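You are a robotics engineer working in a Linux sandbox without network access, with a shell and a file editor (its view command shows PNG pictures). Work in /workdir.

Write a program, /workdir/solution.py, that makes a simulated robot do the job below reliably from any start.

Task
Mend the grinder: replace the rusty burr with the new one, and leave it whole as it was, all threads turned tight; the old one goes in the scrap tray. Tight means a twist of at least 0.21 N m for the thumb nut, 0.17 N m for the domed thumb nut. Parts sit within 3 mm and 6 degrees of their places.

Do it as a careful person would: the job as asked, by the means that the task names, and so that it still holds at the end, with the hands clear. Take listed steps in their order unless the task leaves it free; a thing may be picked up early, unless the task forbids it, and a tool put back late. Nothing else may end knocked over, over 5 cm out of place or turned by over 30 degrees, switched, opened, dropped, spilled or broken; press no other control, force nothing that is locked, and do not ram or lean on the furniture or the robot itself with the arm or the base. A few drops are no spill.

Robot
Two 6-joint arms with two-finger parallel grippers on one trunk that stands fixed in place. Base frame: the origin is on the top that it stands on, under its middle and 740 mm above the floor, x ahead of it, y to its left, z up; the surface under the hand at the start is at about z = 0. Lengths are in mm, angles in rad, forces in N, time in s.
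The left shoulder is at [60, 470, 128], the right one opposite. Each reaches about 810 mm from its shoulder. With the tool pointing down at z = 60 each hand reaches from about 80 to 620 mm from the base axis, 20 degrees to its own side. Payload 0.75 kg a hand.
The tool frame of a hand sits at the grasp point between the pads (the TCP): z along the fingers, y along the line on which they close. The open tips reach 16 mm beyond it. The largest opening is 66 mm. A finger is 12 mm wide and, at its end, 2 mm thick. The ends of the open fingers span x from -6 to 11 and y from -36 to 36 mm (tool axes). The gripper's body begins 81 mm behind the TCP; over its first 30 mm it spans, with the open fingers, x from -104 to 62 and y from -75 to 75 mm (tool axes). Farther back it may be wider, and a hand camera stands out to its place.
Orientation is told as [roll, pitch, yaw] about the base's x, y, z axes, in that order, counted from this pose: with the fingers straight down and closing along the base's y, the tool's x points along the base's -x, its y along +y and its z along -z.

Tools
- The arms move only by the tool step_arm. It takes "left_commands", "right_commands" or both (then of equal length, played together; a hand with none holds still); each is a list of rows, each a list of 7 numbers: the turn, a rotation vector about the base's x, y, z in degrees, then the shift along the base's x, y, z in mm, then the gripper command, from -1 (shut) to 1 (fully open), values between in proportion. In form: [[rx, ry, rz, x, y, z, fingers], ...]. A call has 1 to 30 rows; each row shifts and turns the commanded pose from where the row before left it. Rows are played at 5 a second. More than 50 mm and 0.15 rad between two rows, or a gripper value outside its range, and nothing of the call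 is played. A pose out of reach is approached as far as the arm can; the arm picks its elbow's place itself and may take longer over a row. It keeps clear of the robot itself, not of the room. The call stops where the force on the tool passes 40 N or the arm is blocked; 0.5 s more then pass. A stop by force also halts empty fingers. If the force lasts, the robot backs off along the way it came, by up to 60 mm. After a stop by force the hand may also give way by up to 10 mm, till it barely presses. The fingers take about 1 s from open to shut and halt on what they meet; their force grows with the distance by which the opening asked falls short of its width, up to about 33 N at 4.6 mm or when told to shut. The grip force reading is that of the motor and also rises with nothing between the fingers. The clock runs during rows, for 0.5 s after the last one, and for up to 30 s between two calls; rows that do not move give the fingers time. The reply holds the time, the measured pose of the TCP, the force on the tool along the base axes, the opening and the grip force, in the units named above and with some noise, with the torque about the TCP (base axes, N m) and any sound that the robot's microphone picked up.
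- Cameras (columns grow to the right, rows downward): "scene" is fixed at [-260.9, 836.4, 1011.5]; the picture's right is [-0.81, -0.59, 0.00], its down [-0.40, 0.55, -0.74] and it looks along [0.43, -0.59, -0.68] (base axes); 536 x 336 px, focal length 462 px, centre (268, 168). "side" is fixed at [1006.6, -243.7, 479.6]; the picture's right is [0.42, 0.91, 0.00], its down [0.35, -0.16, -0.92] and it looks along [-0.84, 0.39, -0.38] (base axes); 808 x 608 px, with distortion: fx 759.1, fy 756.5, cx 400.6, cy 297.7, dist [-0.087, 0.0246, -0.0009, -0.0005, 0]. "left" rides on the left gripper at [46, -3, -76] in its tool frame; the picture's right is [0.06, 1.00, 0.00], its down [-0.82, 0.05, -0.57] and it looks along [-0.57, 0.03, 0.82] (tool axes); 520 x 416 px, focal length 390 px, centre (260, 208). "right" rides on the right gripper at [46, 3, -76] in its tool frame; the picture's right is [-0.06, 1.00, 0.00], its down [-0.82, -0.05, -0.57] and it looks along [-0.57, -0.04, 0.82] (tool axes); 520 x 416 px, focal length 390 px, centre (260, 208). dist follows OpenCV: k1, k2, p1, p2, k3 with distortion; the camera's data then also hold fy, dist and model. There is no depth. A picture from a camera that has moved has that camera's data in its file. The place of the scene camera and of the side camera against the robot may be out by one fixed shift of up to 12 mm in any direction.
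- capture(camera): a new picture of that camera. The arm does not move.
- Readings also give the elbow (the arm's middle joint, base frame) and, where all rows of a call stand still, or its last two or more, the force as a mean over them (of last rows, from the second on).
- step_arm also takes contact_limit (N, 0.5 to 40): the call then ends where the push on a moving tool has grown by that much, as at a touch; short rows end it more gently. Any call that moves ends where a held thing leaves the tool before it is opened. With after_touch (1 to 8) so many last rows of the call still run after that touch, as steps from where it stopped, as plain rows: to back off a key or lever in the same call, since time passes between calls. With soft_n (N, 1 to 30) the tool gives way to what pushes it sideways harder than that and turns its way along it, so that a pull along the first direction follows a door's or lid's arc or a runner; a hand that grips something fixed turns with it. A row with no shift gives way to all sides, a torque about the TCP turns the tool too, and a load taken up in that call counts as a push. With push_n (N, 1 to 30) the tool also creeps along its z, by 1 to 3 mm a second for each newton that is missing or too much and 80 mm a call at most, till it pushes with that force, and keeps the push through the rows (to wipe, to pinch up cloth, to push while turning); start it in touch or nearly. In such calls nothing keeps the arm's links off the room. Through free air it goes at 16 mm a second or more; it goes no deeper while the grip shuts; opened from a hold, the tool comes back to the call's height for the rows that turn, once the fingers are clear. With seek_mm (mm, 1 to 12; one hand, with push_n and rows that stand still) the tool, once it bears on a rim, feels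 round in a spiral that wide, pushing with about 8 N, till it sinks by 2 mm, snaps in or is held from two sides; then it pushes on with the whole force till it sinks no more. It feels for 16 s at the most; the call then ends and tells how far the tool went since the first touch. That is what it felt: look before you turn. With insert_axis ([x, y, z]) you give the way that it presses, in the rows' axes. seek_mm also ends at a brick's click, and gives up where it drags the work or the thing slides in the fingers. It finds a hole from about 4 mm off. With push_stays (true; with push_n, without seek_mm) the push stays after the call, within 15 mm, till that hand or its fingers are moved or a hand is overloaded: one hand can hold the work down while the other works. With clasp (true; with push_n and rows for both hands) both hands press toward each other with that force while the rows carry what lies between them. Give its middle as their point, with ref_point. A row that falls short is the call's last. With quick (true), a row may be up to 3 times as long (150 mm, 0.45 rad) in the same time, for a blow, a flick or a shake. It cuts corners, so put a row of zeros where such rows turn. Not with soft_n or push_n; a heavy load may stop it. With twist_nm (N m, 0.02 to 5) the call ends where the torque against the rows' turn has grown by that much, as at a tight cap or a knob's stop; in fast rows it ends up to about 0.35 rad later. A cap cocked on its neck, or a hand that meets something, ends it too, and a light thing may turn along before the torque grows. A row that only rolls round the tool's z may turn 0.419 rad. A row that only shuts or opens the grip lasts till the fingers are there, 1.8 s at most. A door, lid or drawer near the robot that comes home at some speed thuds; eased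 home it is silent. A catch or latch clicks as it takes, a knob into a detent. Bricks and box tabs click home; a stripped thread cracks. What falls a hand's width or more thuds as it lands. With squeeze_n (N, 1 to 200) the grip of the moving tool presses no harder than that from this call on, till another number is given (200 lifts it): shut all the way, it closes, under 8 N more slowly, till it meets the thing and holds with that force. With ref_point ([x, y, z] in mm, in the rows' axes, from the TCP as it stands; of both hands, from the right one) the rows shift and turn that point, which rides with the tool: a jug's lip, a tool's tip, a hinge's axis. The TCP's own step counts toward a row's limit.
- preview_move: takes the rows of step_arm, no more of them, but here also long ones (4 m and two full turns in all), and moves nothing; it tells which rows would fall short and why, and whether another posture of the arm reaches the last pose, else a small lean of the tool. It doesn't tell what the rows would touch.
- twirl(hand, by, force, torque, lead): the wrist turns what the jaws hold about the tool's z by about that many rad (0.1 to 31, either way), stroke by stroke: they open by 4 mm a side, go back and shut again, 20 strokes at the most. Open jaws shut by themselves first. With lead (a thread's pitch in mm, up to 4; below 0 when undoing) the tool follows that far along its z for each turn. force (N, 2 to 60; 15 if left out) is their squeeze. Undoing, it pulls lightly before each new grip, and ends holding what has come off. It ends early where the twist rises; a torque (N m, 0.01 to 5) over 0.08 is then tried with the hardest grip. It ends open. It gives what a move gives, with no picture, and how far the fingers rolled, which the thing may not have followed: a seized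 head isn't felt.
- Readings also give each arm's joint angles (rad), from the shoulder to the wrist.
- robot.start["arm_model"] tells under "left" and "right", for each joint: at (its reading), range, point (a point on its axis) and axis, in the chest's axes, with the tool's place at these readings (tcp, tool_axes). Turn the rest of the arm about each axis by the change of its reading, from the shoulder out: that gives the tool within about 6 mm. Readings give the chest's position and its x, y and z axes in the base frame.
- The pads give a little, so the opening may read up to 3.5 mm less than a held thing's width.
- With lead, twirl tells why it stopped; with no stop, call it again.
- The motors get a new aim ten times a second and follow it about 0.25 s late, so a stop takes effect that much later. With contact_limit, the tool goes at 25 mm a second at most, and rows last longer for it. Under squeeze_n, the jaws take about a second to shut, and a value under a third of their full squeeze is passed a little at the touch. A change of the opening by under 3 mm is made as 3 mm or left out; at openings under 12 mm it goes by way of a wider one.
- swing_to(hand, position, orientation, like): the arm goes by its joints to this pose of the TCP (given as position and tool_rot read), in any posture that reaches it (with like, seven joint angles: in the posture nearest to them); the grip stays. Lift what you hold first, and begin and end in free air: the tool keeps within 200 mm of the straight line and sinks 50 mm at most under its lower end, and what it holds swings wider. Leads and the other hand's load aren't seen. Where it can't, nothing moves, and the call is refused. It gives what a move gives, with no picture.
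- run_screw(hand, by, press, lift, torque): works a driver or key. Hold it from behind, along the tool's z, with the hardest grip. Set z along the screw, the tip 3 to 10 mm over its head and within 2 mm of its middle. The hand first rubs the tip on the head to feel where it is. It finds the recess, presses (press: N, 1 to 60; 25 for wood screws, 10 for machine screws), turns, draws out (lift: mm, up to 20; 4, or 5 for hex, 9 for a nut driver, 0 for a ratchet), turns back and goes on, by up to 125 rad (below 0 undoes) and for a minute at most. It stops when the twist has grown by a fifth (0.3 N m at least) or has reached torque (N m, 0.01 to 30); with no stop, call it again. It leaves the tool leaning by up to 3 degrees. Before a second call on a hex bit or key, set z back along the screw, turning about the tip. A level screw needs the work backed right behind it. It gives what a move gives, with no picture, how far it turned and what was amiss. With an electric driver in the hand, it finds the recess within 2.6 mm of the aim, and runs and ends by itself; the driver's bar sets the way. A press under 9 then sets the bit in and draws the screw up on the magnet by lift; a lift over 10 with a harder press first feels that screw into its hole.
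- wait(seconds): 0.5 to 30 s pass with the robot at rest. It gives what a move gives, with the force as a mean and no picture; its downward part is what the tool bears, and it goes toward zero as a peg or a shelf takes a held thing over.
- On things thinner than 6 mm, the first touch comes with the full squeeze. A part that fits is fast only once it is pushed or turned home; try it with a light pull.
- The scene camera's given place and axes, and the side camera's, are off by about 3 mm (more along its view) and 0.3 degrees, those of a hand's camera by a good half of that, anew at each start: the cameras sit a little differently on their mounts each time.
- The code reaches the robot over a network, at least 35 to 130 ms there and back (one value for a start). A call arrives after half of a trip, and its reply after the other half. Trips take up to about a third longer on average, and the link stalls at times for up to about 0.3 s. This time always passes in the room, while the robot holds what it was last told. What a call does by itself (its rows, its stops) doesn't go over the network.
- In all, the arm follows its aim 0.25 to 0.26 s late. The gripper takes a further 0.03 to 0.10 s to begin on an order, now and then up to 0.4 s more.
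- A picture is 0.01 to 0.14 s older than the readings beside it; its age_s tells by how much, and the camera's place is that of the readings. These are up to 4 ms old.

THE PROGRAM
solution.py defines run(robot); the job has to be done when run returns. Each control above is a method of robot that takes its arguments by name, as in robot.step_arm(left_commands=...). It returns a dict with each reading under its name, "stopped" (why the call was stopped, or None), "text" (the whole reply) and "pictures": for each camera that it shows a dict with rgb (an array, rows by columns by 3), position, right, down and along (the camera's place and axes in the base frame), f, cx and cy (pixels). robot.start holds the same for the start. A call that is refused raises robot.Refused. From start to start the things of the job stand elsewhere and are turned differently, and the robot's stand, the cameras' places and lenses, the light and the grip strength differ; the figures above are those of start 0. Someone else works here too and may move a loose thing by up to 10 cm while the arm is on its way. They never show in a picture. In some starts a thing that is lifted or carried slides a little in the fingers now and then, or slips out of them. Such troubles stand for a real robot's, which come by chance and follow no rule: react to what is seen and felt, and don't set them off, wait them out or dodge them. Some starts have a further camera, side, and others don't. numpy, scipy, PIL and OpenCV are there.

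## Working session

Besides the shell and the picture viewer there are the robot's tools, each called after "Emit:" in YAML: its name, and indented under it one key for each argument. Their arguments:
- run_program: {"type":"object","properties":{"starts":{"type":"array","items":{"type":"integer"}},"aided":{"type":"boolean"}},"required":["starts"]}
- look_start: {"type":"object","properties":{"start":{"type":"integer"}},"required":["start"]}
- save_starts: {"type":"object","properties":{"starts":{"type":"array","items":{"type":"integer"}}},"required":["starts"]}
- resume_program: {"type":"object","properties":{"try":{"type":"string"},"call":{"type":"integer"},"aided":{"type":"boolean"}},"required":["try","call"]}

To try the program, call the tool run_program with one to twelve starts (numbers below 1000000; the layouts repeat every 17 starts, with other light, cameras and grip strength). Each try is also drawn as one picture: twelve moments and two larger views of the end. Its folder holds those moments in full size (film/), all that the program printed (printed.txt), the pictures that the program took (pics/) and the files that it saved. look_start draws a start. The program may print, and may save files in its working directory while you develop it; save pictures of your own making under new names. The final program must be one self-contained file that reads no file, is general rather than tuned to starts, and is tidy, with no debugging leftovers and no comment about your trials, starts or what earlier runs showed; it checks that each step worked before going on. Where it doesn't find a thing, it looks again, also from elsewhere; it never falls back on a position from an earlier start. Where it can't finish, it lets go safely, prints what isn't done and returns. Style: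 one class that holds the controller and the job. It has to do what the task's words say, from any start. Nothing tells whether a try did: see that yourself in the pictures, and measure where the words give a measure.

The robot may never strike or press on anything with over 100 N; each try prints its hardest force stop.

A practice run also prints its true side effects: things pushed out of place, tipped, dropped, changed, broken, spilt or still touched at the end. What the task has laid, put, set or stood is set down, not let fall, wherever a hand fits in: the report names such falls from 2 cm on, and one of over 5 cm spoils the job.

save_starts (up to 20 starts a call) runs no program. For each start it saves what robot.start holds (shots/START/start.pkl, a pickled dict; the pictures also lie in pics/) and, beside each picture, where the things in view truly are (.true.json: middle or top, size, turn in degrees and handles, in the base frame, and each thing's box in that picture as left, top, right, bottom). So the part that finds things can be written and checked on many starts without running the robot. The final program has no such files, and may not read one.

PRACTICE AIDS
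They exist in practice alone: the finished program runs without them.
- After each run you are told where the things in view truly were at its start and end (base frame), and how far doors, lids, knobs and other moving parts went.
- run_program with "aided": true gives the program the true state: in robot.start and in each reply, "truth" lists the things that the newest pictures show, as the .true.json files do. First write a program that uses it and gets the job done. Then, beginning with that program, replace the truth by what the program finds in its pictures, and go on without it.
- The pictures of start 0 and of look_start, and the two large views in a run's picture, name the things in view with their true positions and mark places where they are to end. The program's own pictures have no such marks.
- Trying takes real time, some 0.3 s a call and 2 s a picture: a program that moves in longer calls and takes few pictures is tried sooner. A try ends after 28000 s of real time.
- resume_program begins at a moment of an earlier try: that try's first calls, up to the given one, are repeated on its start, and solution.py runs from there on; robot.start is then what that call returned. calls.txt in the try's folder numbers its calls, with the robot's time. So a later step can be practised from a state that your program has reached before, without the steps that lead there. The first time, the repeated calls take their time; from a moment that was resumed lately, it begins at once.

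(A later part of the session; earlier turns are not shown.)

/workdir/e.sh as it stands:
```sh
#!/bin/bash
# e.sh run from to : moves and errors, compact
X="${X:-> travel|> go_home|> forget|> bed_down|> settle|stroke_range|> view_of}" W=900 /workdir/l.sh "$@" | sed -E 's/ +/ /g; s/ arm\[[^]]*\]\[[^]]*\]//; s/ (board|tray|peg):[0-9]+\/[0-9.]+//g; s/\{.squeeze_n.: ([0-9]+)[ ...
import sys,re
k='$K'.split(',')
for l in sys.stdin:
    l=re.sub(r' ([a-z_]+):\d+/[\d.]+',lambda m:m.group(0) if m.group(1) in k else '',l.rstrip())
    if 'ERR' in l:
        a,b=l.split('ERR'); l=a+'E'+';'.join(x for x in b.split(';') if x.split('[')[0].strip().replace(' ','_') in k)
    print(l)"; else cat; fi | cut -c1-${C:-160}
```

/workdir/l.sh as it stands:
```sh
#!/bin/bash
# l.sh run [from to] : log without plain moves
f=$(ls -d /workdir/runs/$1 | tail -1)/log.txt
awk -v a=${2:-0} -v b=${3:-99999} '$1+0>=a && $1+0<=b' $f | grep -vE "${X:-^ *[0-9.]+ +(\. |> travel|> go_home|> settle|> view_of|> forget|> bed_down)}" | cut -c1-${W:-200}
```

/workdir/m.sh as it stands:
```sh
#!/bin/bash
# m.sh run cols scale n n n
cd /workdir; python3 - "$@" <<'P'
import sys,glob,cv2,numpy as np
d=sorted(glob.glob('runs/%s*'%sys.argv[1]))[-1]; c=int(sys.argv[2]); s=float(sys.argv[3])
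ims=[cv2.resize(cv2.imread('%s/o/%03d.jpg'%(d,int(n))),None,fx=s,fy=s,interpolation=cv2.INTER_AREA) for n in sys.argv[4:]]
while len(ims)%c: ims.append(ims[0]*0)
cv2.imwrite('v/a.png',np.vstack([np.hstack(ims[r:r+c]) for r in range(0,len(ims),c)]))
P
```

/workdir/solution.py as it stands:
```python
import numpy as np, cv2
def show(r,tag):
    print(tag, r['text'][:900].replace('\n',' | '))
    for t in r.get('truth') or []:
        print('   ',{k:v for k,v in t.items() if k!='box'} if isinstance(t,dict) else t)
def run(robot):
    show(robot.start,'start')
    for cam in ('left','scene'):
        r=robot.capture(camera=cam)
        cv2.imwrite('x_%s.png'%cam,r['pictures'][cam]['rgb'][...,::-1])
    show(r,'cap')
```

Emit:
resume_program:
  try: "019_start3"
  call: 93
  aided: true

```text
start 3: the program ran to its end; ended at 239 s after 2 calls; force stops 0; side effects: sumac crown is still touched; picture: runs/020_start3/film.png
truly, at the start (base frame, mm): spice grinder body middle [366.0, 74.0, 92.0], turned -75.0 degrees; new burr middle [275.0, 225.0, 25.0], turned -144.0 degrees; grinding ring middle [366.0, 74.0, 100.0], turned -75.0 degrees; grinder hopper middle [366.0, 74.0, 130.0], turned -75.0 degrees; grinder crank middle [332.0, 65.0, 172.0], turned -75.0 degrees; thumb nut middle [350.0, 136.0, 122.0], turned -75.0 degrees; thumb nut middle [383.0, 12.0, 122.0], turned -75.0 degrees; domed thumb nut middle [366.0, 74.0, 176.0], turned -75.0 degrees; rusty burr middle [366.0, 74.0, 103.0], turned -75.0 degrees; sumac scrap top [314.0, -201.0, 16.0], turned -91.0 degrees; scrap tray middle [314.0, -201.0, 22.0], turned -91.0 degrees; grey work board middle [317.0, 49.0, 10.0], turned -91.0 degrees; leaflet middle [607.0, 90.0, 133.0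], turned -90.0 degrees
truly, at the end (base frame, mm): spice grinder body middle [371.0, 88.0, 97.0], turned -64.0 degrees; new burr middle [275.0, 225.0, 25.0], turned -144.0 degrees; grinding ring middle [370.0, 87.0, 105.0], turned -64.0 degrees; grinder hopper middle [368.0, 86.0, 135.0], turned -64.0 degrees; grinder crank middle [332.0, 69.0, 170.0], turned -64.0 degrees; thumb nut middle [341.0, 144.0, 127.0], turned -64.0 degrees; thumb nut middle [396.0, 29.0, 127.0], turned -64.0 degrees; domed thumb nut middle [364.0, 84.0, 187.0], turned -39.0 degrees; rusty burr middle [370.0, 88.0, 108.0], turned -64.0 degrees; sumac scrap top [314.0, -201.0, 16.0], turned -91.0 degrees; grey work board middle [317.0, 49.0, 10.0], turned -91.0 degrees; leaflet middle [607.0, 90.0, 133.0], turned -90.0 degrees; scrap tray middle [314.0, -201.0, 22.0], turned -91.0 degrees
99.0]}
    {'name': 'rusty burr', 'centre': [370.0, 87.0, 108.0], 'size': [34.0, 34.0, 26.0], 'yaw': -64.0, 'tilt': 5, 'foot_top_z': [93.0, 122.0]}
    {'name': 'sumac scrap', 'top': [314.0, -201.0, 16.0], 'size': [104.0, 84.0], 'yaw': -91.0}
    {'name': 'grey work board', 'centre': [317.0, 49.0, 10.0], 'size': [800.0, 310.0, 20.0], 'yaw': -91.0, 'tilt': 0, 'foot_top_z': [0.0, 20.0]}
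    {'name': 'leaflet', 'centre': [607.0, 90.0, 133.0], 'size': [420.0, 193.0, 265.0], 'yaw': -90.0, 'tilt': 0, 'foot_top_z': [0.0, 265.0]}
    {'name': 'scrap tray', 'centre': [314.0, -201.0, 22.0], 'size': [110.0, 90.0, 20.0], 'yaw': -91.0, 'tilt': 0, 'foot_top_z': [12.0, 32.0]}
cap taken
    {'name': 'spice grinder body', 'centre': [371.0, 88.0, 97.0], 'size': [180.0, 120.0, 161.0], 'yaw': -64.0, 'tilt': 5, 'foot_top_z': [12.0, 182.0]}
    {'name': 'new burr', 'centre': [275.0, 225.0, 25.0], 'size': [34.0, 34.0, 26.0], 'yaw': -144.0, 'tilt': 0, 'foot_top_z': [12.0, 38.0]}
    {'name': 'grinding ring', 'centre': [370.0, 87.0, 105.0], 'size': [54.0, 54.0, 20.0], 'yaw': -64.0, 'tilt': 5, 'foot_top_z': [93.0, 117.0]}
    {'name': 'grinder hopper', 'centre': [368.0, 86.0, 135.0], 'size': [154.0, 58.0, 40.0], 'yaw': -64.0, 'tilt': 5, 'foot_top_z': [112.0, 157.0]}
    {'name': 'grinder crank', 'centre': [332.0, 69.0, 170.0], 'size': [22.0, 92.0, 36.0], 'yaw': -64.0, 'tilt': 11, 'foot_top_z': [143.0, 197.0]}
    {'name': 'thumb nut', 'centre': [341.0, 144.0, 127.0], 'size': [28.0, 28.0, 17.0], 'yaw': -64.0, 'tilt': 5, 'foot_top_z': [118.0, 137.0]}
    {'name': 'thumb nut', 'centre': [396.0, 29.0, 127.0], 'size': [28.0, 28.0, 17.0], 'yaw': -64.0, 'tilt': 5, 'foot_top_z': [118.0, 137.0]}
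    {'name': 'domed thumb nut', 'centre': [364.0, 84.0, 187.0], 'size': [25.0, 25.0, 21.0], 'yaw': -39.0, 'tilt': 5, 'foot_top_z': [175.0, 199.0]}
    {'name': 'rusty burr', 'centre': [370.0, 87.0, 108.0], 'size': [34.0, 34.0, 26.0], 'yaw': -64.0, 'tilt': 5, 'foot_top_z': [93.0, 122.0]}
    {'name': 'sumac scrap', 'top': [314.0, -201.0, 16.0], 'size': [104.0, 84.0], 'yaw': -91.0}
    {'name': 'grey work board', 'centre': [317.0, 49.0, 10.0], 'size': [800.0, 310.0, 20.0], 'yaw': -91.0, 'tilt': 0, 'foot_top_z': [0.0, 20.0]}
    {'name': 'leaflet', 'centre': [607.0, 90.0, 133.0], 'size': [420.0, 193.0, 265.0], 'yaw': -90.0, 'tilt': 0, 'foot_top_z': [0.0, 265.0]}
    {'name': 'scrap tray', 'centre': [314.0, -201.0, 22.0], 'size': [110.0, 90.0, 20.0], 'yaw': -91.0, 'tilt': 0, 'foot_top_z': [12.0, 32.0]}
```

```bash
cd /workdir && head -c 1500 runs/020_start3/printed.txt; ls runs/020_start3
```

```text
start clock: 238.8 | left_position: [385.5, 79.5, 198.9] | left_tool_rot: [-0.019, -0.103, 0.335] | left_force: [10.0, -5.5, 2.2] | left_wrist_torque: [0.13, 0.15, 0.02] | left_grip_width: 0.0 | left_gripper_force: 25.1 | left_joint angles: [0.911, 0.518, 0.0, 0.923, -0.091, 1.649, 1.236] | left_elbow: [182.9, 311.0, 359.0] | right_position: [280.5, -433.5, 293.4] | right_tool_rot: [0.005, 0.016, 0.005] | right_force: [0.0, 0.3, -0.6] | right_wrist_torque: [0.01, -0.01, 0.02] | right_grip_width: 66.0 | right_gripper_force: 0.1 | right_joint angles: [0.157, -0.414, 0.0, 1.761, 0.007, 1.81, 0.154] | right_elbow: [-5.1, -480.0, 427.0] | left joints allow a turn about the tool's z of: [4.189, -1.745] | chest position: [-0.2, 0.0, 128.0] | chest axes: [[1.0, 0.0, -0.0001], [0.0, 1.0, 0.0], [0.0001, 0.0, 1.0]] | stopped in row 12 (left hand): the held thing left the tool; the commanded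 pose is now the measured one
    {'name': 'spice grinder body', 'centre': [371.0, 88.0, 97.0], 'size': [180.0, 120.0, 161.0], 'yaw': -64.0, 'tilt': 5, 'foot_top_z': [12.0, 182.0]}
    {'name': 'new burr', 'centre': [275.0, 225.0, 25.0], 'size': [34.0, 34.0, 26.0], 'yaw': -144.0, 'tilt': 0, 'foot_top_z': [12.0, 38.0]}
    {'name': 'grinding ring', 'centre': [370.0, 87.0, 105.0], 'size': [54.0, 54.0, 20.0], 'yaw': -64.0, 'tilt': 5, 'foot_top_z': [93.0, 117.0]}
    {'name': 'grinder hopper', 'centre': [368.0, 86.0, 135.0], 'size': [154.0, 58.0, 40.0], 'yaw': -64.0, 'tilt': 5, 'foot_top_z': [112.0, 157.0calls.txt
film
film.png
pics
printed.txt
solution.py
x_left.png
x_scene.png
```

View /workdir/runs/020_start3/x_left.png

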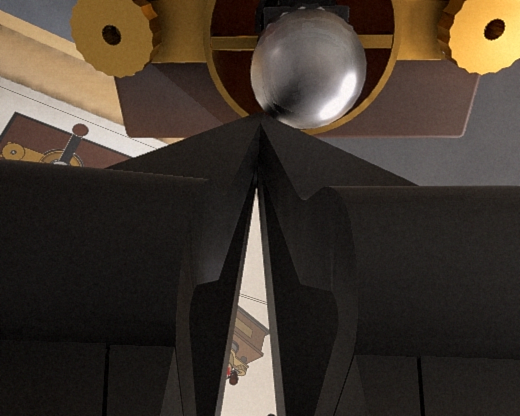

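```bash
cd /workdir && cp core.py solution.py && grep -n "SETBACK\|DROP" runs/019_start23/log.txt | cut -c1-150 | head -20; t=$(grep "SETBACK the .* isn't where" runs/019_start23/log.txt | head -1 | awk '{print int($1)}'); K=first_nut,second_nut C=200 ./e.sh 019_start23 $((t-45)) $((t+50))
```

```text
405: 456.5   DROP second nut at [252.4 66.5 184.2]
408: 458.8   !! SETBACK dropped
573: 534.8    !! SETBACK the second nut isn't where it was
722: 604.9    !! SETBACK the second nut isn't where it was
836: 651.2    !! SETBACK the second nut isn't where it was
948: 697.8    !! SETBACK the second nut isn't where it was
1056: 743.5    !! SETBACK the second nut isn't where it was
 491.1 . r19 [344.6 -117.2 111.0] y51 l0 F[-3.5 -4.8 -1.6] T-0.05 w66.1 miss[1.2 -1.0 -2.0][-0.3 0.1 0.0]
 491.1 match second nut n=146 reach 44 0.5s: 0.35[339.6 -104.2 25.9] 0.34[339.9 -104.1 27.5] 0.32[350.2 -108.2 23.0]
 491.1 match second nut n=60 reach 6 0.1s: 0.31[337.6 -104.3 27.5] 0.31[338.5 -104.3 25.9] 0.27[356.9 -119.9 27.5]
 491.1 < examine = False
 491.1 #75 r second_nut:57/0.20 E
 497.5 . r24 [282.9 -432.3 294.7] y0 l1 F[-1.9 1.4 -4.2] T-0.02 w66.1 miss[2.9 0.2 4.7][0.1 -0.5 0.1]
 502.5 . l22 [281.6 120.6 227.3] y-57 l0 F[-0.8 1.1 -1.6] T0.02 w66.1 miss[-1.4 2.2 -6.3][0.3 0.2 0.2]
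 502.5 match second nut n=60 reach 44 0.4s: 0.37[573.5 -22.9 13.5] 0.32[573.8 -25.8 13.5] 0.31[576.3 -24.9 8.4]
 502.5 match second nut n=60 reach 6 0.1s: 0.38[580.6 -29.2 13.5] 0.36[575.9 -25.1 13.5] 0.35[575.8 -24.9 13.5]
 502.5 #76 l first_nut:8/0.53 E
 506.6 . l14 [174.4 183.9 237.1] y-68 l0 F[-0.2 0.3 -0.6] T-0.01 w66.1 miss[0.1 -0.3 3.5][-0.1 -0.1 -0.3]
 506.6 match second nut n=72 reach 44 0.4s: 0.50[207.7 132.1 25.5] 0.37[207.7 135.5 25.5] 0.35[104.1 -38.7 13.5]
 506.6 match second nut n=60 reach 6 0.1s: 0.48[207.7 132.1 25.5] 0.36[207.7 135.5 25.5] 0.33[208.4 206.9 20.5]
 506.6 > examine(second nut, [207.7 132.1 25.5], 0.66)
 506.6 #77 l E
 510.9 . l15 [200.2 151.0 112.2] y-66 l0 F[-0.5 1.9 -2.9] T-0.01 w66.1 miss[-0.5 3.1 -0.8][0.0 -0.1 0.1]
 510.9 > follow(_, body)
 510.9 match body n=1 reach 4 0.2s: 0.17[346.1 150.1 92.0]
 510.9 match body n=11 reach 64 0.2s: 0.44[349.4 153.2 92.0] 0.39[346.8 153.3 92.0] 0.38[351.6 150.2 92.0]
 510.9 match second nut n=146 reach 44 0.6s: 0.41[208.8 133.4 25.5] 0.39[209.2 134.7 23.0] 0.39[208.1 135.1 23.0]
 510.9 match second nut n=60 reach 6 0.1s: 0.40[209.6 133.8 25.5] 0.39[210.0 135.0 23.0] 0.37[208.1 135.1 23.0]
 510.9 #78 l second_nut:97/0.93 E
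 516.9 . l19 [190.0 134.8 113.6] y-3 l1 F[0.7 -4.2 1.1] T-0.01 w66.1 miss[-1.3 -0.1 0.0][-0.4 0.4 -0.1]
 516.9 match second nut n=146 reach 44 0.6s: 0.38[208.1 135.6 25.5] 0.34[209.0 138.2 22.0] 0.34[209.0 134.8 25.9]
 516.9 match second nut n=60 reach 6 0.1s: 0.38[208.1 135.6 25.5] 0.33[209.0 134.8 25.9] 0.30[208.9 139.1 23.6]
 516.9 #79 l second_nut:96/0.36 E
 522.9 . l18 [200.9 151.2 113.6] y-66 l0 F[0.2 0.4 -1.2] T-0.05 w66.1 miss[-0.4 1.1 -0.1][0.1 0.0 0.2]
 522.9 match second nut n=146 reach 44 0.6s: 0.41[209.9 134.7 23.0] 0.40[208.4 133.9 25.5] 0.39[207.6 135.5 23.0]
 522.9 match second nut n=60 reach 6 0.1s: 0.41[208.4 133.9 25.5] 0.39[209.9 134.7 23.0] 0.38[208.8 135.1 23.0]
 522.9 #80 l second_nut:100/0.92 E second nut[0.2 5.4 1.8] t91/90
 527.7 . l10 [200.8 151.1 114.7] y-66 l0 F[-1.4 5.0 -2.9] T-0.01 w66.1 miss[-0.5 0.9 0.5][0.1 -0.0 0.1]
 527.7 > follow(_, body)
 527.7 match body n=1 reach 4 0.2s: 0.53[347.3 151.1 92.0]
 527.7 match body n=11 reach 64 0.1s: 0.53[347.3 151.1 92.0] 0.46[349.6 149.5 92.0] 0.35[345.7 153.0 92.0]
 527.7 < examine = True
 527.7 < search = True
 527.7 > bring(second nut, _)
 527.7 target tilt 0/0 rough 0
 527.7 plan second nut 0.5s: left yaw -100 lean 56
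 527.7 > take(left, second nut, [-7.2 -0.0 23.9])
 527.7 > approach(left, second nut, _, 20)
 527.7 #81 l second_nut:99/0.93 E second nut[0.2 5.4 2.0] t91/90
 534.8 . l27 [212.0 148.5 79.7] y-99 l56 F[4.9 -4.0 -1.5] T-0.15 w37.1 miss[1.2 -1.3 0.8][-0.3 -0.5 0.2]
 534.8 > follow(_, second nut)
 534.8 match second nut n=1 reach 4 0.1s: 0.05[208.4 132.1 27.0]
 534.8 match second nut n=1 reach 64 0.0s: 0.32[215.6 87.2 27.0]
 534.8 #82 l second_nut:86/0.29
 534.8 !! SETBACK the second nut isn't where it was
 534.8 > recover()
 534.8 > put_away(left)
 534.8 > lower_away(left)
 534.8 > back_off(left)
 535.8 . l1 [208.9 148.4 80.6] y-97 l55 F[3.2 -1.0 -3.4] T-0.15 w37.1
 536.6 . l1 [208.8 148.4 80.7] y-97 l55 F[2.5 -1.4 -3.1] T-0.11 w37.1
 539.3 . l11 [207.9 148.7 95.5] y-97 l55 F[1.5 -1.1 -1.5] T-0.08 w37.1 miss[-1.4 0.1 -0.2][0.1 -0.2 -0.1]
 542.5 . l13 [209.1 147.0 206.1] y-97 l56 F[1.1 -0.6 0.8] T0.03 w37.1 miss[-0.2 -1.6 1.1][-0.3 -0.4 -0.0]
 542.5 > search(second nut, [213.7 85.1 28.0])
 542.5 > examine(second nut, [213.7 85.1 28.0], 0.66)
 547.9 . l21 [207.0 102.9 111.5] y-68 l1 F[-0.3 2.1 -1.5] T0.01 w66.1 miss[-0.3 1.8 -4.0][0.7 0.5 -0.1]
 547.9 match second nut n=146 reach 44 0.6s: 0.06[191.3 92.6 20.5] 0.06[191.6 92.0 23.0] 0.05[191.4 92.7 23.0]
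 547.9 match second nut n=60 reach 6 0.1s: 0.10[190.6 94.9 22.0] 0.08[190.9 91.6 22.0] 0.08[190.9 94.2 23.0]
 547.9 < examine = False
 547.9 #83 l E
 552.3 . l15 [178.6 123.2 234.7] y-71 l0 F[1.7 -3.0 2.7] T-0.01 w66.1 miss[1.0 -2.3 1.1][-0.0 0.0 -0.1]
 552.3 match second nut n=240 reach 44 0.7s: 0.37[319.6 -134.1 25.5] 0.37[313.4 -126.2 20.4] 0.35[306.4 -136.1 25.5]
 552.3 match second nut n=60 reach 6 0.1s: 0.37[313.4 -126.2 20.5] 0.37[319.6 -134.1 25.5] 0.37[207.8 133.8 25.5]
 552.3 > examine(second nut, [313.4 -126.2 20.5], 0.66)
 552.3 #84 l E
 558.4 . l23 [282.1 433.3 294.2] y0 l0 F[0.5 -0.3 -1.9] T0.01 w66.1 miss[2.1 1.0 4.2][-0.3 -0.4 0.0]
 563.6 . r23 [302.8 -142.0 104.8] y53 l0 F[-0.5 0.6 0.1] T-0.02 w66.1 miss[-0.4 -1.8 -3.1][-0.3 0.2 -0.2]
 563.6 match second nut n=146 reach 44 0.5s: 0.29[313.4 -137.4 25.9] 0.27[305.7 -108.0 27.5] 0.25[310.5 -144.2 23.0]
 563.6 match second nut n=60 reach 6 0.1s: 0.27[313.4 -137.4 25.9] 0.25[318.1 -136.8 27.5] 0.23[310.5 -144.1 26.6]
 563.6 #85 r second_nut:146/0.28 E
 568.8 . r18 [325.8 -152.5 111.0] y115 l0 F[-1.5 -1.6 -2.4] T0.03 w66.1 miss[-0.2 -0.5 -1.0][-0.0 0.0 0.1]
 568.8 match second nut n=146 reach 44 0.5s: 0.28[328.5 -108.6 25.9] 0.24[331.4 -117.9 27.5] 0.23[316.8 -151.7 25.5]
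 568.8 match second nut n=60 reach 6 0.1s: 0.23[313.5 -132.8 22.0] 0.22[327.7 -108.4 27.8] 0.22[325.4 -150.9 24.6]
 568.8 < examine = False
 568.8 > examine(second nut, [207.8 133.8 25.5], 0.66)
 568.8 #86 r second_nut:138/0.31 E
 575.9 . r26 [281.9 -431.3 294.5] y0 l1 F[0.6 1.1 0.5] T-0.05 w66.1 miss[1.9 1.2 4.5][0.2 -0.5 0.0]
 581.1 . l23 [197.0 154.3 109.9] y-66 l0 F[-1.0 1.7 -2.2] T0.00 w66.1 miss[-3.9 4.7 -3.1][0.4 -0.1 0.1]
 581.1 > follow(_, body)
 581.1 match body n=1 reach 4 0.1s: 0.39[351.6 150.2 92.0]
 581.1 match body n=11 reach 64 0.1s: 0.39[352.4 152.1 92.0] 0.33[349.2 153.2 92.0] 0.32[352.4 152.1 92.0]
 581.1 match second nut n=146 reach 44 0.5s: 0.42[209.1 135.0 25.5] 0.41[209.5 136.2 23.0] 0.38[208.4 136.6 23.0]
 581.1 match second nut n=60 reach 6 0.1s: 0.42[209.1 135.0 25.5] 0.38[208.4 136.6 23.0] 0.37[209.5 136.2 23.0]
 581.1 #87 l second_nut:83/0.45 E
```

```bash
cd /workdir && cat p6_see.py p7_find.py
```

```text
    # ------------------------------------------------------------------------ the model of the scene

    def add(self, name, shape):
        size = len(self.covariance)
        self.covariance = np.pad(self.covariance, (0, 6))
        self.things[name] = Record(slot=slice(size, size + 6), shape=shape, on=None, pose=frame(), known=False)

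    def enter(self, name, on, pose, doubt):
        """Start afresh with a thing, from its pose relative to what it is on."""
        thing = self.things[name]
        thing.on, thing.pose, thing.known = on, pose, True
        self.covariance[thing.slot], self.covariance[:, thing.slot] = 0, 0
        self.doubt(name, doubt)

    def doubt(self, name, more):
        """Add to the uncertainty of a thing, in the axes of what it is on."""
        slot = self.things[name].slot
        self.covariance[slot, slot] += more

    def hand_over(self, name, to, doubt):
        """From now on the thing moves with another (or with nothing)."""
        self.enter(name, to, inverse(self.where(to)) @ self.where(name), doubt)

    def forget(self, name):
        self.hand_over(name, None, spread())
        for member in self.family(name):
            self.things[member].known = False

    def where(self, name):
        """The true pose of a thing in the base frame."""
        if name is None:
            return frame()
        if name in HANDS:
            return nudged(self.reading(name), self.arm_error(name, self.reply[name + "_position"]))
        return self.where(self.things[name].on) @ self.things[name].pose

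    def middle(self, name):
        return carry(self.where(name), self.things[name].shape.middle)

    def basis(self, name):
        """The axes in which the filter counts a thing's errors."""
        if name in HANDS:
            return self.arm_axes(name, self.reply[name + "_position"])
        return self.where(self.things[name].on)[:3, :3]

    def chain(self, name):
        """A thing, what it is on, what that is on, and so on."""
        return [] if name is None else [name] + self.chain(self.things[name].on)

    def family(self, name):
        """A thing and all that is on it."""
        return [member for member in self.things if name in self.chain(member)]

    def known(self):
        return [name for name, thing in self.things.items() if thing.known and thing.shape.edges]

    def held(self, hand):
        return next((name for name in PARTS if self.things[name].on == hand), None)

    def poses(self):
        return {name: thing.pose for name, thing in self.things.items()}

    def correct(self, poses, change):
        for name, thing in self.things.items():
            thing.pose = nudged(poses[name], change[thing.slot])

    # ------------------------------------------------------------------------ seeing

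    def photograph(self, hand):
        """Take a picture; whatever may have shifted since the last one becomes less certain."""
        arm, now = self.arms[hand], self.reading(hand)
        travel = gap(arm.last_look, now)
        drift = min(0.25 + 0.012 * np.linalg.norm(travel[:3]) + 0.4 * np.linalg.norm(travel[3:]), 2.5)
        self.doubt(hand, spread(drift, drift, 0.06 + 0.15 * drift, 0.1 + 0.3 * drift))
        for name in self.known():
            if self.things[name].on is None:
                self.doubt(name, spread(0.2, 0, 0, 0.04 if name == "board" else 0.15))
            elif self.things[name].on == hand:
                self.doubt(name, slip(self.things[name].pose, min(drift, 1.2)))
        arm.last_look = now
        return self.as_view(hand, self.robot.capture(camera=hand)["pictures"][hand])

    def as_view(self, hand, picture):
        view = develop(picture)
        view.hand, view.opening = hand, self.width(hand)
        camera, view.fingers = self.things[hand + " camera"].pose, np.zeros(view.rgb.shape[:2], np.uint8)
        edges = finger_edges(view.opening)
        for finger in (edges[:3], edges[3:]):
            tips = project(view, camera, [end for edge in finger for end in edge[2:4]])
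            far = [tips[i] + 700 * unit(tips[i + 1] - tips[i]) for i in (0, 4)]
            cv2.fillConvexPoly(view.fingers, cv2.convexHull(np.vstack([tips, far]).astype(np.int32)), 1)
        view.fingers = cv2.dilate(view.fingers, np.ones((11, 11), np.uint8))
        return view

    def in_sight(self, view, points, border=3, past=()):
        """Which points are in the picture, and hidden by neither the fingers nor a known thing."""
        camera = self.where(view.hand + " camera")
        eye, pixels = camera[:3, 3], project(view, camera, points)
        sight = ((points - eye) @ camera[:3, 2] > 20) & (pixels > border).all(1) & (pixels < view.size - 1 - border).all(1)
        if view.hand + " fingers" in past or not sight.any():
            return sight
        points, pixels = points[sight], pixels[sight].astype(int)
        _, y, z = carry(inverse(self.where(view.hand)), points).T
        between = (z < FINGER_TIP) & (np.abs(y) < view.opening / 2 + 0.1 * np.minimum(FINGER_TIP - z, 40) - 0.5)
        blocked, rays = (view.fingers[pixels[:, 1], pixels[:, 0]] > 0) & ~between, unit(points - eye)
        for name in {*self.known(), *past}:
            shape, pose = self.things[name].shape, self.where(name)
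            towards = carry(pose, shape.middle) - eye
            if (rays @ towards).max() ** 2 > towards @ towards - shape.size ** 2:
                blocked |= hidden(shape.solids, carry(inverse(pose), points), carry(inverse(pose), eye))
        sight[sight] = ~blocked
        return sight

    def edges_in(self, view, names, spacing=4.5):
        """The points of these things' edges that the model expects to be visible."""
        camera, rows = self.where(view.hand + " camera"), []
        for index, name in enumerate(names):
            pose = self.where(name)
            eye = carry(inverse(pose), camera[:3, 3])
            for edge in self.things[name].shape.edges:
                points, along, outward = trace(edge, eye, spacing * max(np.linalg.norm(eye), 80) / view.f)
                rows.append((carry(pose, points), along @ pose[:3, :3].T, outward @ pose[:3, :3].T,
                             np.full(len(points), edge[1]), np.full(len(points), index)))
        columns = [np.concatenate(column) for column in zip(*rows)]
        sight = self.in_sight(view, columns[0], past=names)
        points, along, outward, contrast, owner = (column[sight] for column in columns)
        pixels = project(view, camera, points)
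        normals = unit(project(view, camera, points + 0.1 * along) - pixels)[:, ::-1] * (1, -1)
        normals *= np.copysign(1, ((project(view, camera, points + 0.1 * outward) - pixels) * normals).sum(1))[:, None]
        return Record(points=points, pixels=pixels, normals=normals, contrast=contrast, owner=owner)

    def sensitivity(self, view, names, seen, directions):
        """How far each point moves in the picture, along its direction, with every unknown."""
        camera = self.where(view.hand + " camera")
        local = carry(inverse(camera), seen.points)
        slope = np.c_[directions, -(directions * local[:, :2]).sum(1) / local[:, 2]] * view.f / local[:, 2:]
        slope = slope @ camera[:3, :3].T
        jacobian = np.zeros((len(local), len(self.covariance)))
        movers = [(seen.owner == i, name, 1) for i, name in enumerate(names)]
        for rows, name, sign in movers + [(np.ones(len(local), bool), view.hand + " camera", -1)]:
            for link in self.chain(name) if rows.any() else ():
                axes, lever = self.basis(link), seen.points[rows] - self.where(link)[:3, 3]
                jacobian[rows, self.things[link].slot] += sign * np.c_[slope[rows] @ axes, np.cross(lever, slope[rows]) @ axes]
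        return jacobian

    def first_guess(self, view, names, reach):
        """The likeliest change of the unknowns that slides these things onto their edges."""
        seen = self.edges_in(view, names)
        if len(seen.points) < 12:
            return None
        shift, _ = slide(view, seen, reach)
        jacobian = np.array([self.sensitivity(view, names, seen, np.tile(axis, (len(seen.points), 1))).mean(0) for axis in np.eye(2)])
        return self.covariance @ jacobian.T @ np.linalg.solve(jacobian @ self.covariance @ jacobian.T + np.eye(2), shift)

    def fit(self, view, names, change=None, widest=12.0):
        """Fit the things' edges to the picture and update the filter; notes in the view how well each fits."""
        size, before = len(self.covariance), self.poses()
        change = np.zeros(size) if change is None else change
        for share, least in ((1.3, 2.5), (1.0, 2.5), (0.7, 2), (0.45, 2), (0.3, 1.5), (0.15, 1.2), (0, 1), (0, 1)):
            self.correct(before, change)
            seen = self.edges_in(view, names)
            if len(seen.points) < 6:
                self.correct(before, 0 * change)
                return
            jacobian = self.sensitivity(view, names, seen, seen.normals)
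            expected = np.sqrt(np.maximum(((jacobian @ self.covariance) * jacobian).sum(1), 0))
            width = np.maximum(share * np.minimum(expected, widest), least)
            offsets, strength = crossings(view, seen, int(2.5 * width.max()) + 1)
            votes = strength * np.exp(-0.5 * (offsets / width[:, None]) ** 2)
            total = votes.sum(1)
            residual = (votes * offsets).sum(1) / (total + 1e-9)
            weighted = jacobian.T * total / (total + 0.15) / (1.5 + width) ** 2
            information = weighted @ jacobian
            gain = np.linalg.solve(np.eye(size) + self.covariance @ information, self.covariance)
            change = gain @ (weighted @ residual + information @ change)
        self.correct(before, change)
        self.covariance = (gain + gain.T) / 2
        telling = sample(view.unexplained, seen.pixels[None])[0] > 0.5
        view.hits.update({name: np.minimum(2 * total[telling & (seen.owner == i)], 1) for i, name in enumerate(names)})

    def find_fingers(self, hand):
        """Learn from the fingers in the first picture how the camera sits on the hand."""
        view, names = self.as_view(hand, self.robot.start["pictures"][hand]), [hand + " fingers"]
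        self.fit(view, names, self.first_guess(view, names, 24), widest=6)

    def missing(self, view, name, least=0.4):
        """Whether a thing, with all that is on it, should be plain to see in the picture, and isn't."""
        share, count = support([view], self.family(name))
        return count >= (60 if name == "body" else 30) and share < least

    def look(self, hand, *watched):
        """Take a picture and bring the model up to date, following watched things that have moved a little."""
        view, names = self.photograph(hand), self.known()
        if not names:
            return view
        before, covariance, slot = self.poses(), self.covariance, self.things[hand].slot
        if covariance[slot, slot][3, 3] > np.radians(1.2) ** 2:
            self.fit(view, names, self.first_guess(view, names, 56), widest=8)
            return view
        self.fit(view, names)
        strayed = [name for name in dict.fromkeys(("body", self.held(hand), *watched))
                   if name in names and self.things[name].on != "body"
                   and self.missing(view, name, 0.7 if name == self.held(hand) else 0.55)]
        if strayed:
            self.correct(before, np.zeros(len(covariance)))
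            self.covariance = covariance
            for name in strayed:
                self.follow(view, name)
            self.fit(view, names)
        return view

    def follow(self, view, name):
        """Find a thing again close to where it was."""
        thing, pose, tool = self.things[name], self.where(name), self.where(view.hand)
        if thing.on in HANDS:
            swings = [0] if PARTS[name].tight else np.radians(np.arange(-42, 43, 6))
            poses = [swung(frame(place=slid * tool[:3, 2]) @ pose, angle * tool[:3, 1], carry(tool, PAD * UP))
                     for slid, angle in product((-4, 0, 4, 8), swings)]
        else:
            poses = [swung(pose, angle * UP, self.middle(name))
                     for angle in np.radians(np.arange(-15, 16, 3) if thing.shape.period else [0])]
        stayed, moved = self.match(view, name, [pose], 4), self.match(view, name, poses, 10 if thing.on in HANDS else WIDEST_SLIDE)
        if moved and moved[0].score > max(LIKELY, stayed[0].score + 0.08 if stayed else 0):
            thing.pose = inverse(self.where(thing.on)) @ moved[0].pose
            self.doubt(name, slip(thing.pose, 2) + spread(1) if thing.on in HANDS else spread(3, 0, 0, 3))

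    def match(self, view, name, poses, reach):
        """Slide a thing level from each pose to where it lies best on the picture's edges; best first."""
        thing, camera, found = self.things[name], self.where(view.hand + " camera"), []
        kept, eye = thing.pose, camera[:3, 3]
        for pose in poses:
            thing.pose = inverse(self.where(thing.on)) @ pose
            seen = self.edges_in(view, self.family(name), 6)
            if len(seen.points) >= 10:
                shift, total = slide(view, seen, reach)
                anchor = seen.points.mean(0)
                ray = camera[:3, :3] @ np.append((project(view, camera, anchor) + shift - view.centre) / view.f, 1)
                way = eye + ray * (anchor[2] - eye[2]) / ray[2] - anchor
                found.append(Record(score=total / (len(seen.points) + 8), pose=frame(place=way) @ pose))
        thing.pose = kept
        return sorted(found, key=score, reverse=True)

    # ------------------------------------------------------------------------ finding things

    def inside_board(self, places):
        """How far these places lie within the board's edge."""
        if not self.things["board"].known:
            return np.zeros(np.shape(places)[:-1])
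        return (BOARD_HALF - np.abs(carry(inverse(self.where("board")), places)[..., :2])).min(-1)

    def ground(self, places, beyond=0.0):
        return np.where(self.inside_board(places) > -3, BOARD_TOP, beyond)

    def seat(self, name):
        return self.where("body") @ PARTS[name].seat

    def above_seat(self, name):
        return self.where(name)[2, 3] - self.seat(name)[2, 3]

    def pin_height(self, name):
        return PARTS[name].pin_top - PARTS[name].seat[2, 3]

    def fits_pin(self, name, pose):
        """Whether a part at this pose is on the shaft or on its stud, at whatever height."""
        miss = gap(self.seat(name), pose)
        return np.hypot(*miss[:2]) < 0.22 * PARTS[name].shape.width and tilt_of(pose) < 0.35 and -4 < miss[2] < self.pin_height(name) + 2

    def on_pin(self, name):
        return self.fits_pin(name, self.where(name))

    def in_tray(self, name):
        return self.things["tray"].known and (np.abs(carry(inverse(self.where("tray")), self.middle(name))) < (45, 35, 27)).all()

    def view_of(self, spot, distance, side=0.0, hand=None):
        """Look at a spot from about this far, turned so much to one side; with the nearer hand if none is given."""
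        hand, cloud = hand or self.nearer_hand(spot), self.obstacles()
        for more, turned in product((0, 40, 80, 130), (side, side / 2, 0, 0.8, -0.8, 2.3, -2.3)):
            back = frame(TOOL_DOWN, (46 - 0.36 * (distance + more), 0, 0.93 * (distance + more) - 76))
            pose = self.within_reach(hand, upright(*spot, self.azimuth(hand, spot) + turned) @ back, spot)
            if self.strain(hand, pose) < np.inf and self.can_pass(hand, pose, cloud):
                self.travel(hand, pose, None if self.held(hand) else FULL_OPENING)
                return self.look(hand)
        return None

    def hiding_places(self, name):
        """Spots on the board and the table, and for a dropped part on the grinder, close enough to miss nothing."""
        spots = np.array(list(product(np.arange(140, 501, 60), np.arange(-420, 541, 60), [LID_TOP])))
        if name != "body":
            spots[:, 2] = self.ground(spots)
        if name in self.handled:
            tops = [*product((-60, 0, 60), (-30, 30), [0]), *product((0, *STUDS), [0], [FLANGE_TOP]), (0, 0, HOPPER_TOP)]
            spots = np.vstack([carry(self.where("body"), tops), spots])
        return spots

    def footholds(self, name, eye, middle):
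        """Where a thing could stand that is seen in the direction of a place, at whatever distance."""
        ground = LID_TOP if name == "body" else self.ground(middle)
        if name not in self.handled:
            return [np.append(middle[:2], ground)]
        levels, half = [ground, *LID_TOP + np.array([0, FLANGE_TOP, HOPPER_TOP])], self.things[name].shape.middle[2]
        spots = [eye + (level + half - eye[2]) / (middle - eye)[2] * (middle - eye) - half * UP for level in levels]
        return spots[:1] + [spot for spot in spots[1:] if (np.abs(carry(inverse(self.where("body")), spot)[:2]) < (100, 70)).all()]

    def pin_poses(self, name):
        """How a part can come to rest on its pin."""
        part = PARTS[name]
        heights = (0, THREAD_LENGTH) if part.tight else (0, *part.ledges)
        return [self.seat(name) @ upright(0, 0, height, yaw)
                for height, yaw in product(heights, np.arange(0, part.shape.period or 0.01, np.radians(5)))]

    def guesses(self, name, spots, fine=False):
        """Poses to try: each way that a thing can lie, at each of the spots."""
        shape, poses, step = self.things[name].shape, [], np.radians(5 if fine else 10)
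        if name == "body":
            half = np.pi if self.things["crank"].on == "body" else np.pi / 2
            return [upright(*spot, yaw_of(self.where(name)) + angle) for spot in spots for angle in np.arange(-half, half, step)]
        rests = shape.rests if name in self.handled else shape.rests[:1]
        if fine and name in PARTS and not shape.period:
            rests = tipped(0, 15, 30, 50, 70, 90, 110, 125, 145, 165, 180)
        for rest in rests:
            lying = resting(shape, rest)
            if shape.period:
                yaws = np.arange(0, shape.period, step)
            else:
                yaws = [0] if abs(rest[2, 2]) > 0.99 else np.arange(0, 2 * np.pi, np.radians(22.5 if fine else 36))
            poses += [upright(*spot, yaw) @ lying for spot in spots for yaw in yaws]
        return poses

    def gaps(self, name, points):
        """How far these points of a thing lie outside each other thing that is known."""
        others = set(self.known()) - set(self.family(name))
        return [distance_to(self.things[other].shape.solids, carry(inverse(self.where(other)), points)) for other in others]

    def can_lie(self, name, pose):
        """Whether there is room for a thing at this pose, and something under it."""
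        shape = self.things[name].shape
        points, middle = carry(pose, shape.cloud), carry(pose, shape.middle)
        gaps = self.gaps(name, points)
        if any((others < -1.5).mean() > 0.2 for others in gaps):
            return False
        if name in PARTS and self.headroom(points) > 25:
            return any(others.min() < 6 for others in gaps)
        return middle[0] > 100 and self.before_leaflet(points) > -15 and (name not in PARTS or self.headroom(points) > -14)

    def plausibility(self, name, pose):
        """Less than one where a thing sinks into the ground, or wouldn't stay unless it leans on something."""
        shape = self.things[name].shape
        if name not in self.handled or self.fits_pin(name, pose):
            return 1.2
        askew = min(abs(tilt_of(pose) - tilt_of(rest)) for rest in shape.rests)
        sunk = min(self.headroom(carry(pose, shape.cloud)), 0)
        return (0.7 + 0.3 * np.exp(-(askew / 0.15) ** 2)) * np.exp(-(sunk / 10) ** 2)

    def mask_known(self, view):
        """Leave out of further matches in a picture the edges that known things account for."""
        if not view.masked and self.known():
            for u, v in self.edges_in(view, self.known(), 2).pixels:
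                cv2.circle(view.unexplained, (round(u), round(v)), 2, 0, -1)
            view.maps, view.masked = {}, True

    def likely_poses(self, view, name, spots, fine=False):
        """Where a thing could be near these spots; best first."""
        self.mask_known(view)
        found = self.match(view, name, self.guesses(name, spots, fine), 44)
        found = self.match(view, name, [guess.pose for guess in found[:60]], 6)
        found = [guess for guess in found if guess.score > LIKELY and self.can_lie(name, guess.pose)]
        return sorted(found, key=lambda guess: -guess.score * self.plausibility(name, guess.pose))

    def search(self, name, around, within=np.inf, rounds=3):
        """Look for a thing, nearest to a place first; returns whether it is found.

        Each further round looks from another side and is content with less.
        """
        shape = self.things[name].shape
        pinned = name in self.handled and self.on_pin(name)
        lay_there = pinned or name in self.handled and self.headroom(carry(self.where(name), shape.cloud)) < 8
        self.forget(name)
        for side, promise, stricter in ((0, 0.27, 0.11), (1.1, LIKELY, 0.05), (-1.1, LIKELY, -0.03))[:rounds]:
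            proof = shape.proof + stricter * (name in self.handled)
            if lay_there and self.examine(name, around, proof - pinned * (0.1 if PARTS[name].tight else 0.3)):
                return True
            spots, refuted = self.hiding_places(name), []
            spots = spots[np.argsort(apart(spots, around))][np.sort(apart(spots, around)) < within]
            while len(spots):
                view, covered, found = self.view_of(spots[0], 320, side), np.zeros(len(spots), bool), []
                if view:
                    eye = self.where(view.hand + " camera")[:3, 3]
                    covered = self.in_sight(view, spots + 12 * UP, 30) & (np.linalg.norm(spots - eye, axis=1) < 450)
                    found = self.likely_poses(view, name, spots[covered])
                covered[0] = True
                spots, most = spots[~covered], len(refuted) + 3
                for middle in [carry(guess.pose, shape.middle) for guess in found if guess.score > promise]:
                    if len(refuted) < most and all(apart(middle, at) > 30 for at in refuted):
                        if self.examine(name, middle, proof):
                            return True
                        refuted.append(middle)
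        return False

    def weigh(self, name, pose, views):
        """Fit a guess to earlier pictures; its score is how many more of its edge points they bear out than not."""
        reply, before, covariance = self.reply, self.poses(), self.covariance
        self.covariance = covariance.copy()
        self.enter(name, None, pose, spread(3, 3, 6, 8))
        for view in views + views[:-1]:
            self.reply, view.hits[name] = view.reply, ()
            self.enter(view.hand, None, view.error, spread(0.8, 0.8, 0.1, 0.2))
            self.fit(view, [name], widest=6)
        pose, (share, count) = self.where(name), support(views, [name])
        self.reply, self.covariance = reply, covariance
        self.correct(before, np.zeros(len(covariance)))
        self.forget(name)
        return Record(pose=pose, share=share, score=(share - 0.45) * count * self.plausibility(name, pose))

    def likeliest_pose(self, name, middle, distance):
        """How a thing seems to lie near a place, and the last picture taken for that.

        One picture leaves the distance and the tilt of a dropped part open, so its guesses are weighed in three.
        """
        shape, views, found = self.things[name].shape, [], []
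        for side in (0, 1.1, -1.1):
            view = self.view_of(middle, distance, side)
            if not view:
                break
            view.reply, view.error = self.reply, self.things[view.hand].pose
            views.append(view)
            spots = self.footholds(name, self.where(view.hand + " camera")[:3, 3], middle)
            fresh = [guess for spot in spots for guess in distinct(self.likely_poses(view, name, [spot], fine=True), shape, 8)]
            if name not in self.handled:
                return (fresh[0].pose if fresh else None), view
            if apart(middle, self.seat(name)[:3, 3]) < 30 + shape.size:
                fresh += distinct(self.match(view, name, self.pin_poses(name), 4), shape, 3)
            weighed = [self.weigh(name, guess.pose, views) for guess in found + fresh]
            weighed = [guess for guess in weighed if guess.score > 0 and self.can_lie(name, guess.pose)]
            found = distinct(sorted(weighed, key=score, reverse=True), shape, 8)
            if not found:
                break
            middle = carry(found[0].pose, shape.middle)
        return (found[0].pose, views[-1]) if found and found[0].score > 12 else (None, None)

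    def examine(self, name, middle, proof):
        """Look at a place closely from three sides; if that share of a thing's edges shows, it is known from then on."""
        distance = 160 + self.things[name].shape.size
        pose, view = self.likeliest_pose(name, middle, distance)
        if pose is None:
            return False
        doubt = spread(4, 5, 9, 6) if name in PARTS else spread(4, 0, 0, 4)
        self.enter(name, None, pose, doubt / 4 if name in self.handled else doubt)
        for member in self.family(name):
            self.things[member].known = True
        self.fit(view, self.family(name), widest=6)
        views = [view]
        for side in (0,) if name in self.handled else (0.9, -0.9):
            if support(views, self.family(name))[0] > proof - 0.15:
                views += filter(None, [self.view_of(self.middle(name), distance, side)])
        if support(views, self.family(name))[0] < proof or not self.can_lie(name, self.where(name)):
            self.forget(name)
            return False
        if name in PARTS:
            self.bed_down(name)
        return True

    def bed_down(self, name):
        """A part that seems to be on its pin, or to stand free on something level, is taken to."""
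        pose, shape = self.where(name), PARTS[name].shape
        floor = self.ground(pose[:3, 3]) + TRAY_FLOOR * self.in_tray(name)
        level = min(floor, LID_TOP, LID_TOP + FLANGE_TOP, key=lambda level: abs(level - pose[2, 3]))
        standing = upright(*pose[:2, 3], level, yaw_of(pose))
        if self.on_pin(name):
            self.hand_over(name, "body", spread(1, 1.5, 3, 2))
        elif tilt_of(pose) < 0.2 and abs(pose[2, 3] - level) < 5 and all(
                gaps.min() > 1.5 for gaps in self.gaps(name, carry(standing, shape.cloud[shape.cloud[:, 2] > 2]))):
            self.enter(name, None, standing, spread(1.5, 0.3, 0.7, 2))

    def locate(self, name, around=None):
        """See to it that the place of a thing is known."""
        if not self.things[name].known and not self.search(name, self.middle(name) if around is None else around):
            raise Setback(f"can't find the {name}")

    def find_board(self):
        """Find the board by the rim at one of its ends."""
        poses = [upright(x, y, BOARD_TOP, yaw) for x, y, yaw in
                 product((280, 330, 380), range(-150, 201, 50), np.radians(np.arange(-96, -83, 1.5)))]
        for y, side in product((400, -340), (0.7, -0.3)):
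            view = self.view_of(np.array([330.0, y, BOARD_TOP]), 380, side * np.sign(y))
            found = self.match(view, "board", [guess.pose for guess in self.match(view, "board", poses, 36)[:20]], 8)
            if found:
                self.enter("board", None, found[0].pose, spread(6, 0, 0, 1.5))
                self.fit(view, ["board"])
                slot = self.things["board"].slot
                if support([view], ["board"])[0] > 0.6 and self.covariance[slot, slot].diagonal()[:2].max() < 5.5 ** 2:
                    return
                self.forget("board")
        raise Setback("can't find the board")
```

```bash
cd /workdir && ./m.sh 019_start23 2 1 78 79 80 82 && cat p3_models.py | sed -n 1,200p
```

```text
# ---------------------------------------------------------------------------- the things of the job

BOARD_TOP = 12.0
BOARD_HALF = np.array([400.0, 155.0])
TRAY_FLOOR = 4.0
LID_TOP = 90.0
FLANGE_TOP = 24.0
HOPPER_TOP = 58.0
STUDS = (-64.0, 64.0)
THREAD_PITCH = 1.0
THREAD_LENGTH = 6.0
MOST_TURNS = 12
MAST = surface([drum(50, 0, 70, x=60), drum(25, 70, 600, x=60)], 15)


def tipped(*degrees):
    return tuple(pitched(angle) for angle in np.radians(degrees))


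# A part also has its width between the pads, and the height above its foot at which they take it.
SHAPES = {
    "board": make_shape(rectangle(390, 145.3, 0, WARM, side=-1), period=np.pi),
    "peg": make_shape([outline([(0, 0), (5.7, 0), (5.7, 7), (4.9, 8), (0, 8)], WARM)], [drum(5.2, 0, 7)], proof=0.35),
    "tray": make_shape(
        rectangle(55, 45, 20, WARM),
        [block(3, 44, 0, 18, x=x) for x in (-51, 51)] + [block(54, 3, 0, 18, y=y) for y in (-41, 41)], np.pi),
    "body": make_shape(
        skylines(rectangle(83.85, 55.4, -0.9)) + rectangle(77.8, 50, -75, WARM) + rectangle(3.9, 3.9, 75)
        + [outline([(0, 0), (32.25, 0), (32.25, 3.1), (28, 3.1)], COLD), outline([(6.1, 0), (6.1, 62)]),
           outline([(3, 76), (3, 82), (1.9, 83.2), (0, 83.2)])]
        + [outline([(0, 0), (7.8, 0), (7.8, 20), (3, 20)], DARK, x) for x in STUDS]
        + [outline([(3, 20), (3, 30), (2, 31), (0, 31)], LIGHT, x) for x in STUDS],
        [block(82, 54, -8, -1.5), block(77, 49, -78, -1.5), block(89, 59, -78, -76),
         drum(5.8, 0, 63.5), block(3.5, 3.5, 63, 74.5), drum(2.7, 75, 82)]
        + [drum(radius, 0, top, x) for x in STUDS for radius, top in ((7.4, 19.5), (2.7, 29.7))], 2 * np.pi),
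    "burr": make_shape(
        [outline([(0, 0), (17.3, 0), (17.3, 8), (10.6, 26), (0, 26)]), circle(-6.6, 26, LIGHT), circle(-6.6, 0, LIGHT)],
        [drum(16, 0.3, 8), drum(12.5, 8, 17), drum(9.7, 17, 25.6)], rests=tipped(0, 30, 110, 180),
        width=32.5, pad=6.3),
    "ring": make_shape(
        [outline([(0, 0), (26.85, 0), (26.85, 19.4), (0, 19.4)]), circle(-13.5, 20), circle(-20, 0)],
        [drum(26.3, 0.3, 19)], rests=tipped(0, 90, 180), width=52.8, pad=12),
    "hopper": make_shape(
        [circle(29.05, 40), circle(-26.7, 40, LIGHT), circle(10.6, 40, LIGHT), circle(-6.6, 40, LIGHT), circle(-18, 0)]
        + [line((11.5 * end, y, 38.8), (25.5 * end, y, 38.8), (0, y / 2, 0), LIGHT) for end, y in product((-1, 1), (-2, 2))]
        + rectangle(77, 13.1, 4, WARM) + rectangle(77, 13.1, 0, WARM)[::2] + [circle(-3.6, 4, ANY, x) for x in STUDS],
        [drum(28, 0.3, 38.5), block(76, 12.7, 0.3, 3.6)], np.pi,
        rests=(frame(), frame(turn((np.pi / 2, 0, 0))), pitched(np.pi)), width=56.5, pad=32),
    "nut": make_shape(
        [outline([(0, 0), (7.9, 0), (7.9, 4.8), (14.05, 4.8), (14.05, 17), (0, 17)]), circle(-3.2, 17, LIGHT), circle(-3.2, 0, LIGHT)],
        [drum(7.6, 0.3, 5.1), drum(13.5, 5.1, 16.6)], rests=tipped(0, 90, 180), width=26.3, pad=11.5, grip_lever=0.0105),
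    "crank": make_shape(
        [edge for z in (0, 12) for edge in rectangle(10.6, 10.6, z) + rectangle(4.6, 4.6, z, side=-1)]
        + [line((side * 6.4, -11, 5.8), (side * 6.4, -75, 5.8), (side, 0, 0)) for side in (-1, 1)]
        + [outline([(5, 14), (9.9, 17), (10.9, 24), (10.6, 31), (7.1, 35), (0, 36)], WARM, y=-70.2)],
        [block(10.3, 10.3, 0.3, 11.6), block(6, 33, 0.5, 5.3, y=-43), drum(9.5, 17, 32, y=-70), drum(5, 5, 35.5, y=-70)],
        2 * np.pi, rests=(frame(), *tipped(90, -90), frame(turn((-2.85, 0, 0)))), holds=[(0, 0, 6), (0, -70, 25)],
        width=20.7, pad=6.5),
    "cap": make_shape(
        [outline([(0, 0), (12.65, 0), (12.65, 13.8), (9.4, 18.3), (4, 20.6), (0, 21.1)]), circle(-3.2, 0, LIGHT)],
        [drum(12.1, 0.3, 13.5), drum(8.7, 13.5, 18), drum(3.4, 18, 20.4)], rests=tipped(0, 90, 125), proof=0.5,
        width=24, pad=8, grip_lever=0.014),
}


def make_part(shape, seat, pin_top, ledges=(), tight=None, ahead=0.0):
    """A part of the grinder. Its seat and the top of the pin that it goes over are counted from the middle
    of the lid, the ledges on which it can catch from its seat. A nut is tight at the given twist, and
    a part that its nut will drag round is put on so many degrees ahead."""
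    return Record(shape=SHAPES[shape], seat=frame(place=seat), pin_top=pin_top, ledges=ledges, tight=tight,
                  ahead=np.radians(ahead), seated=min([3.2, *(0.65 * ledge for ledge in ledges)]))


PARTS = {
    "rusty burr": make_part("burr", (0, 0, 0), 83),
    "new burr": make_part("burr", (0, 0, 0), 83, (75, 64)),
    "ring": make_part("ring", (0, 0, 0), 83, (3,)),
    "hopper": make_part("hopper", (0, 0, 20), 83, (23, 11)),
    "first nut": make_part("nut", (STUDS[0], 0, FLANGE_TOP), 31, tight=0.21),
    "second nut": make_part("nut", (STUDS[1], 0, FLANGE_TOP), 31, tight=0.21),
    "crank": make_part("crank", (0, 0, 64), 83, (11,), ahead=2.5),
    "domed nut": make_part("cap", (0, 0, 76), 83, tight=0.17),
}
ABOVE_THE_BURR = ("ring", "hopper", "first nut", "second nut", "crank", "domed nut")
```

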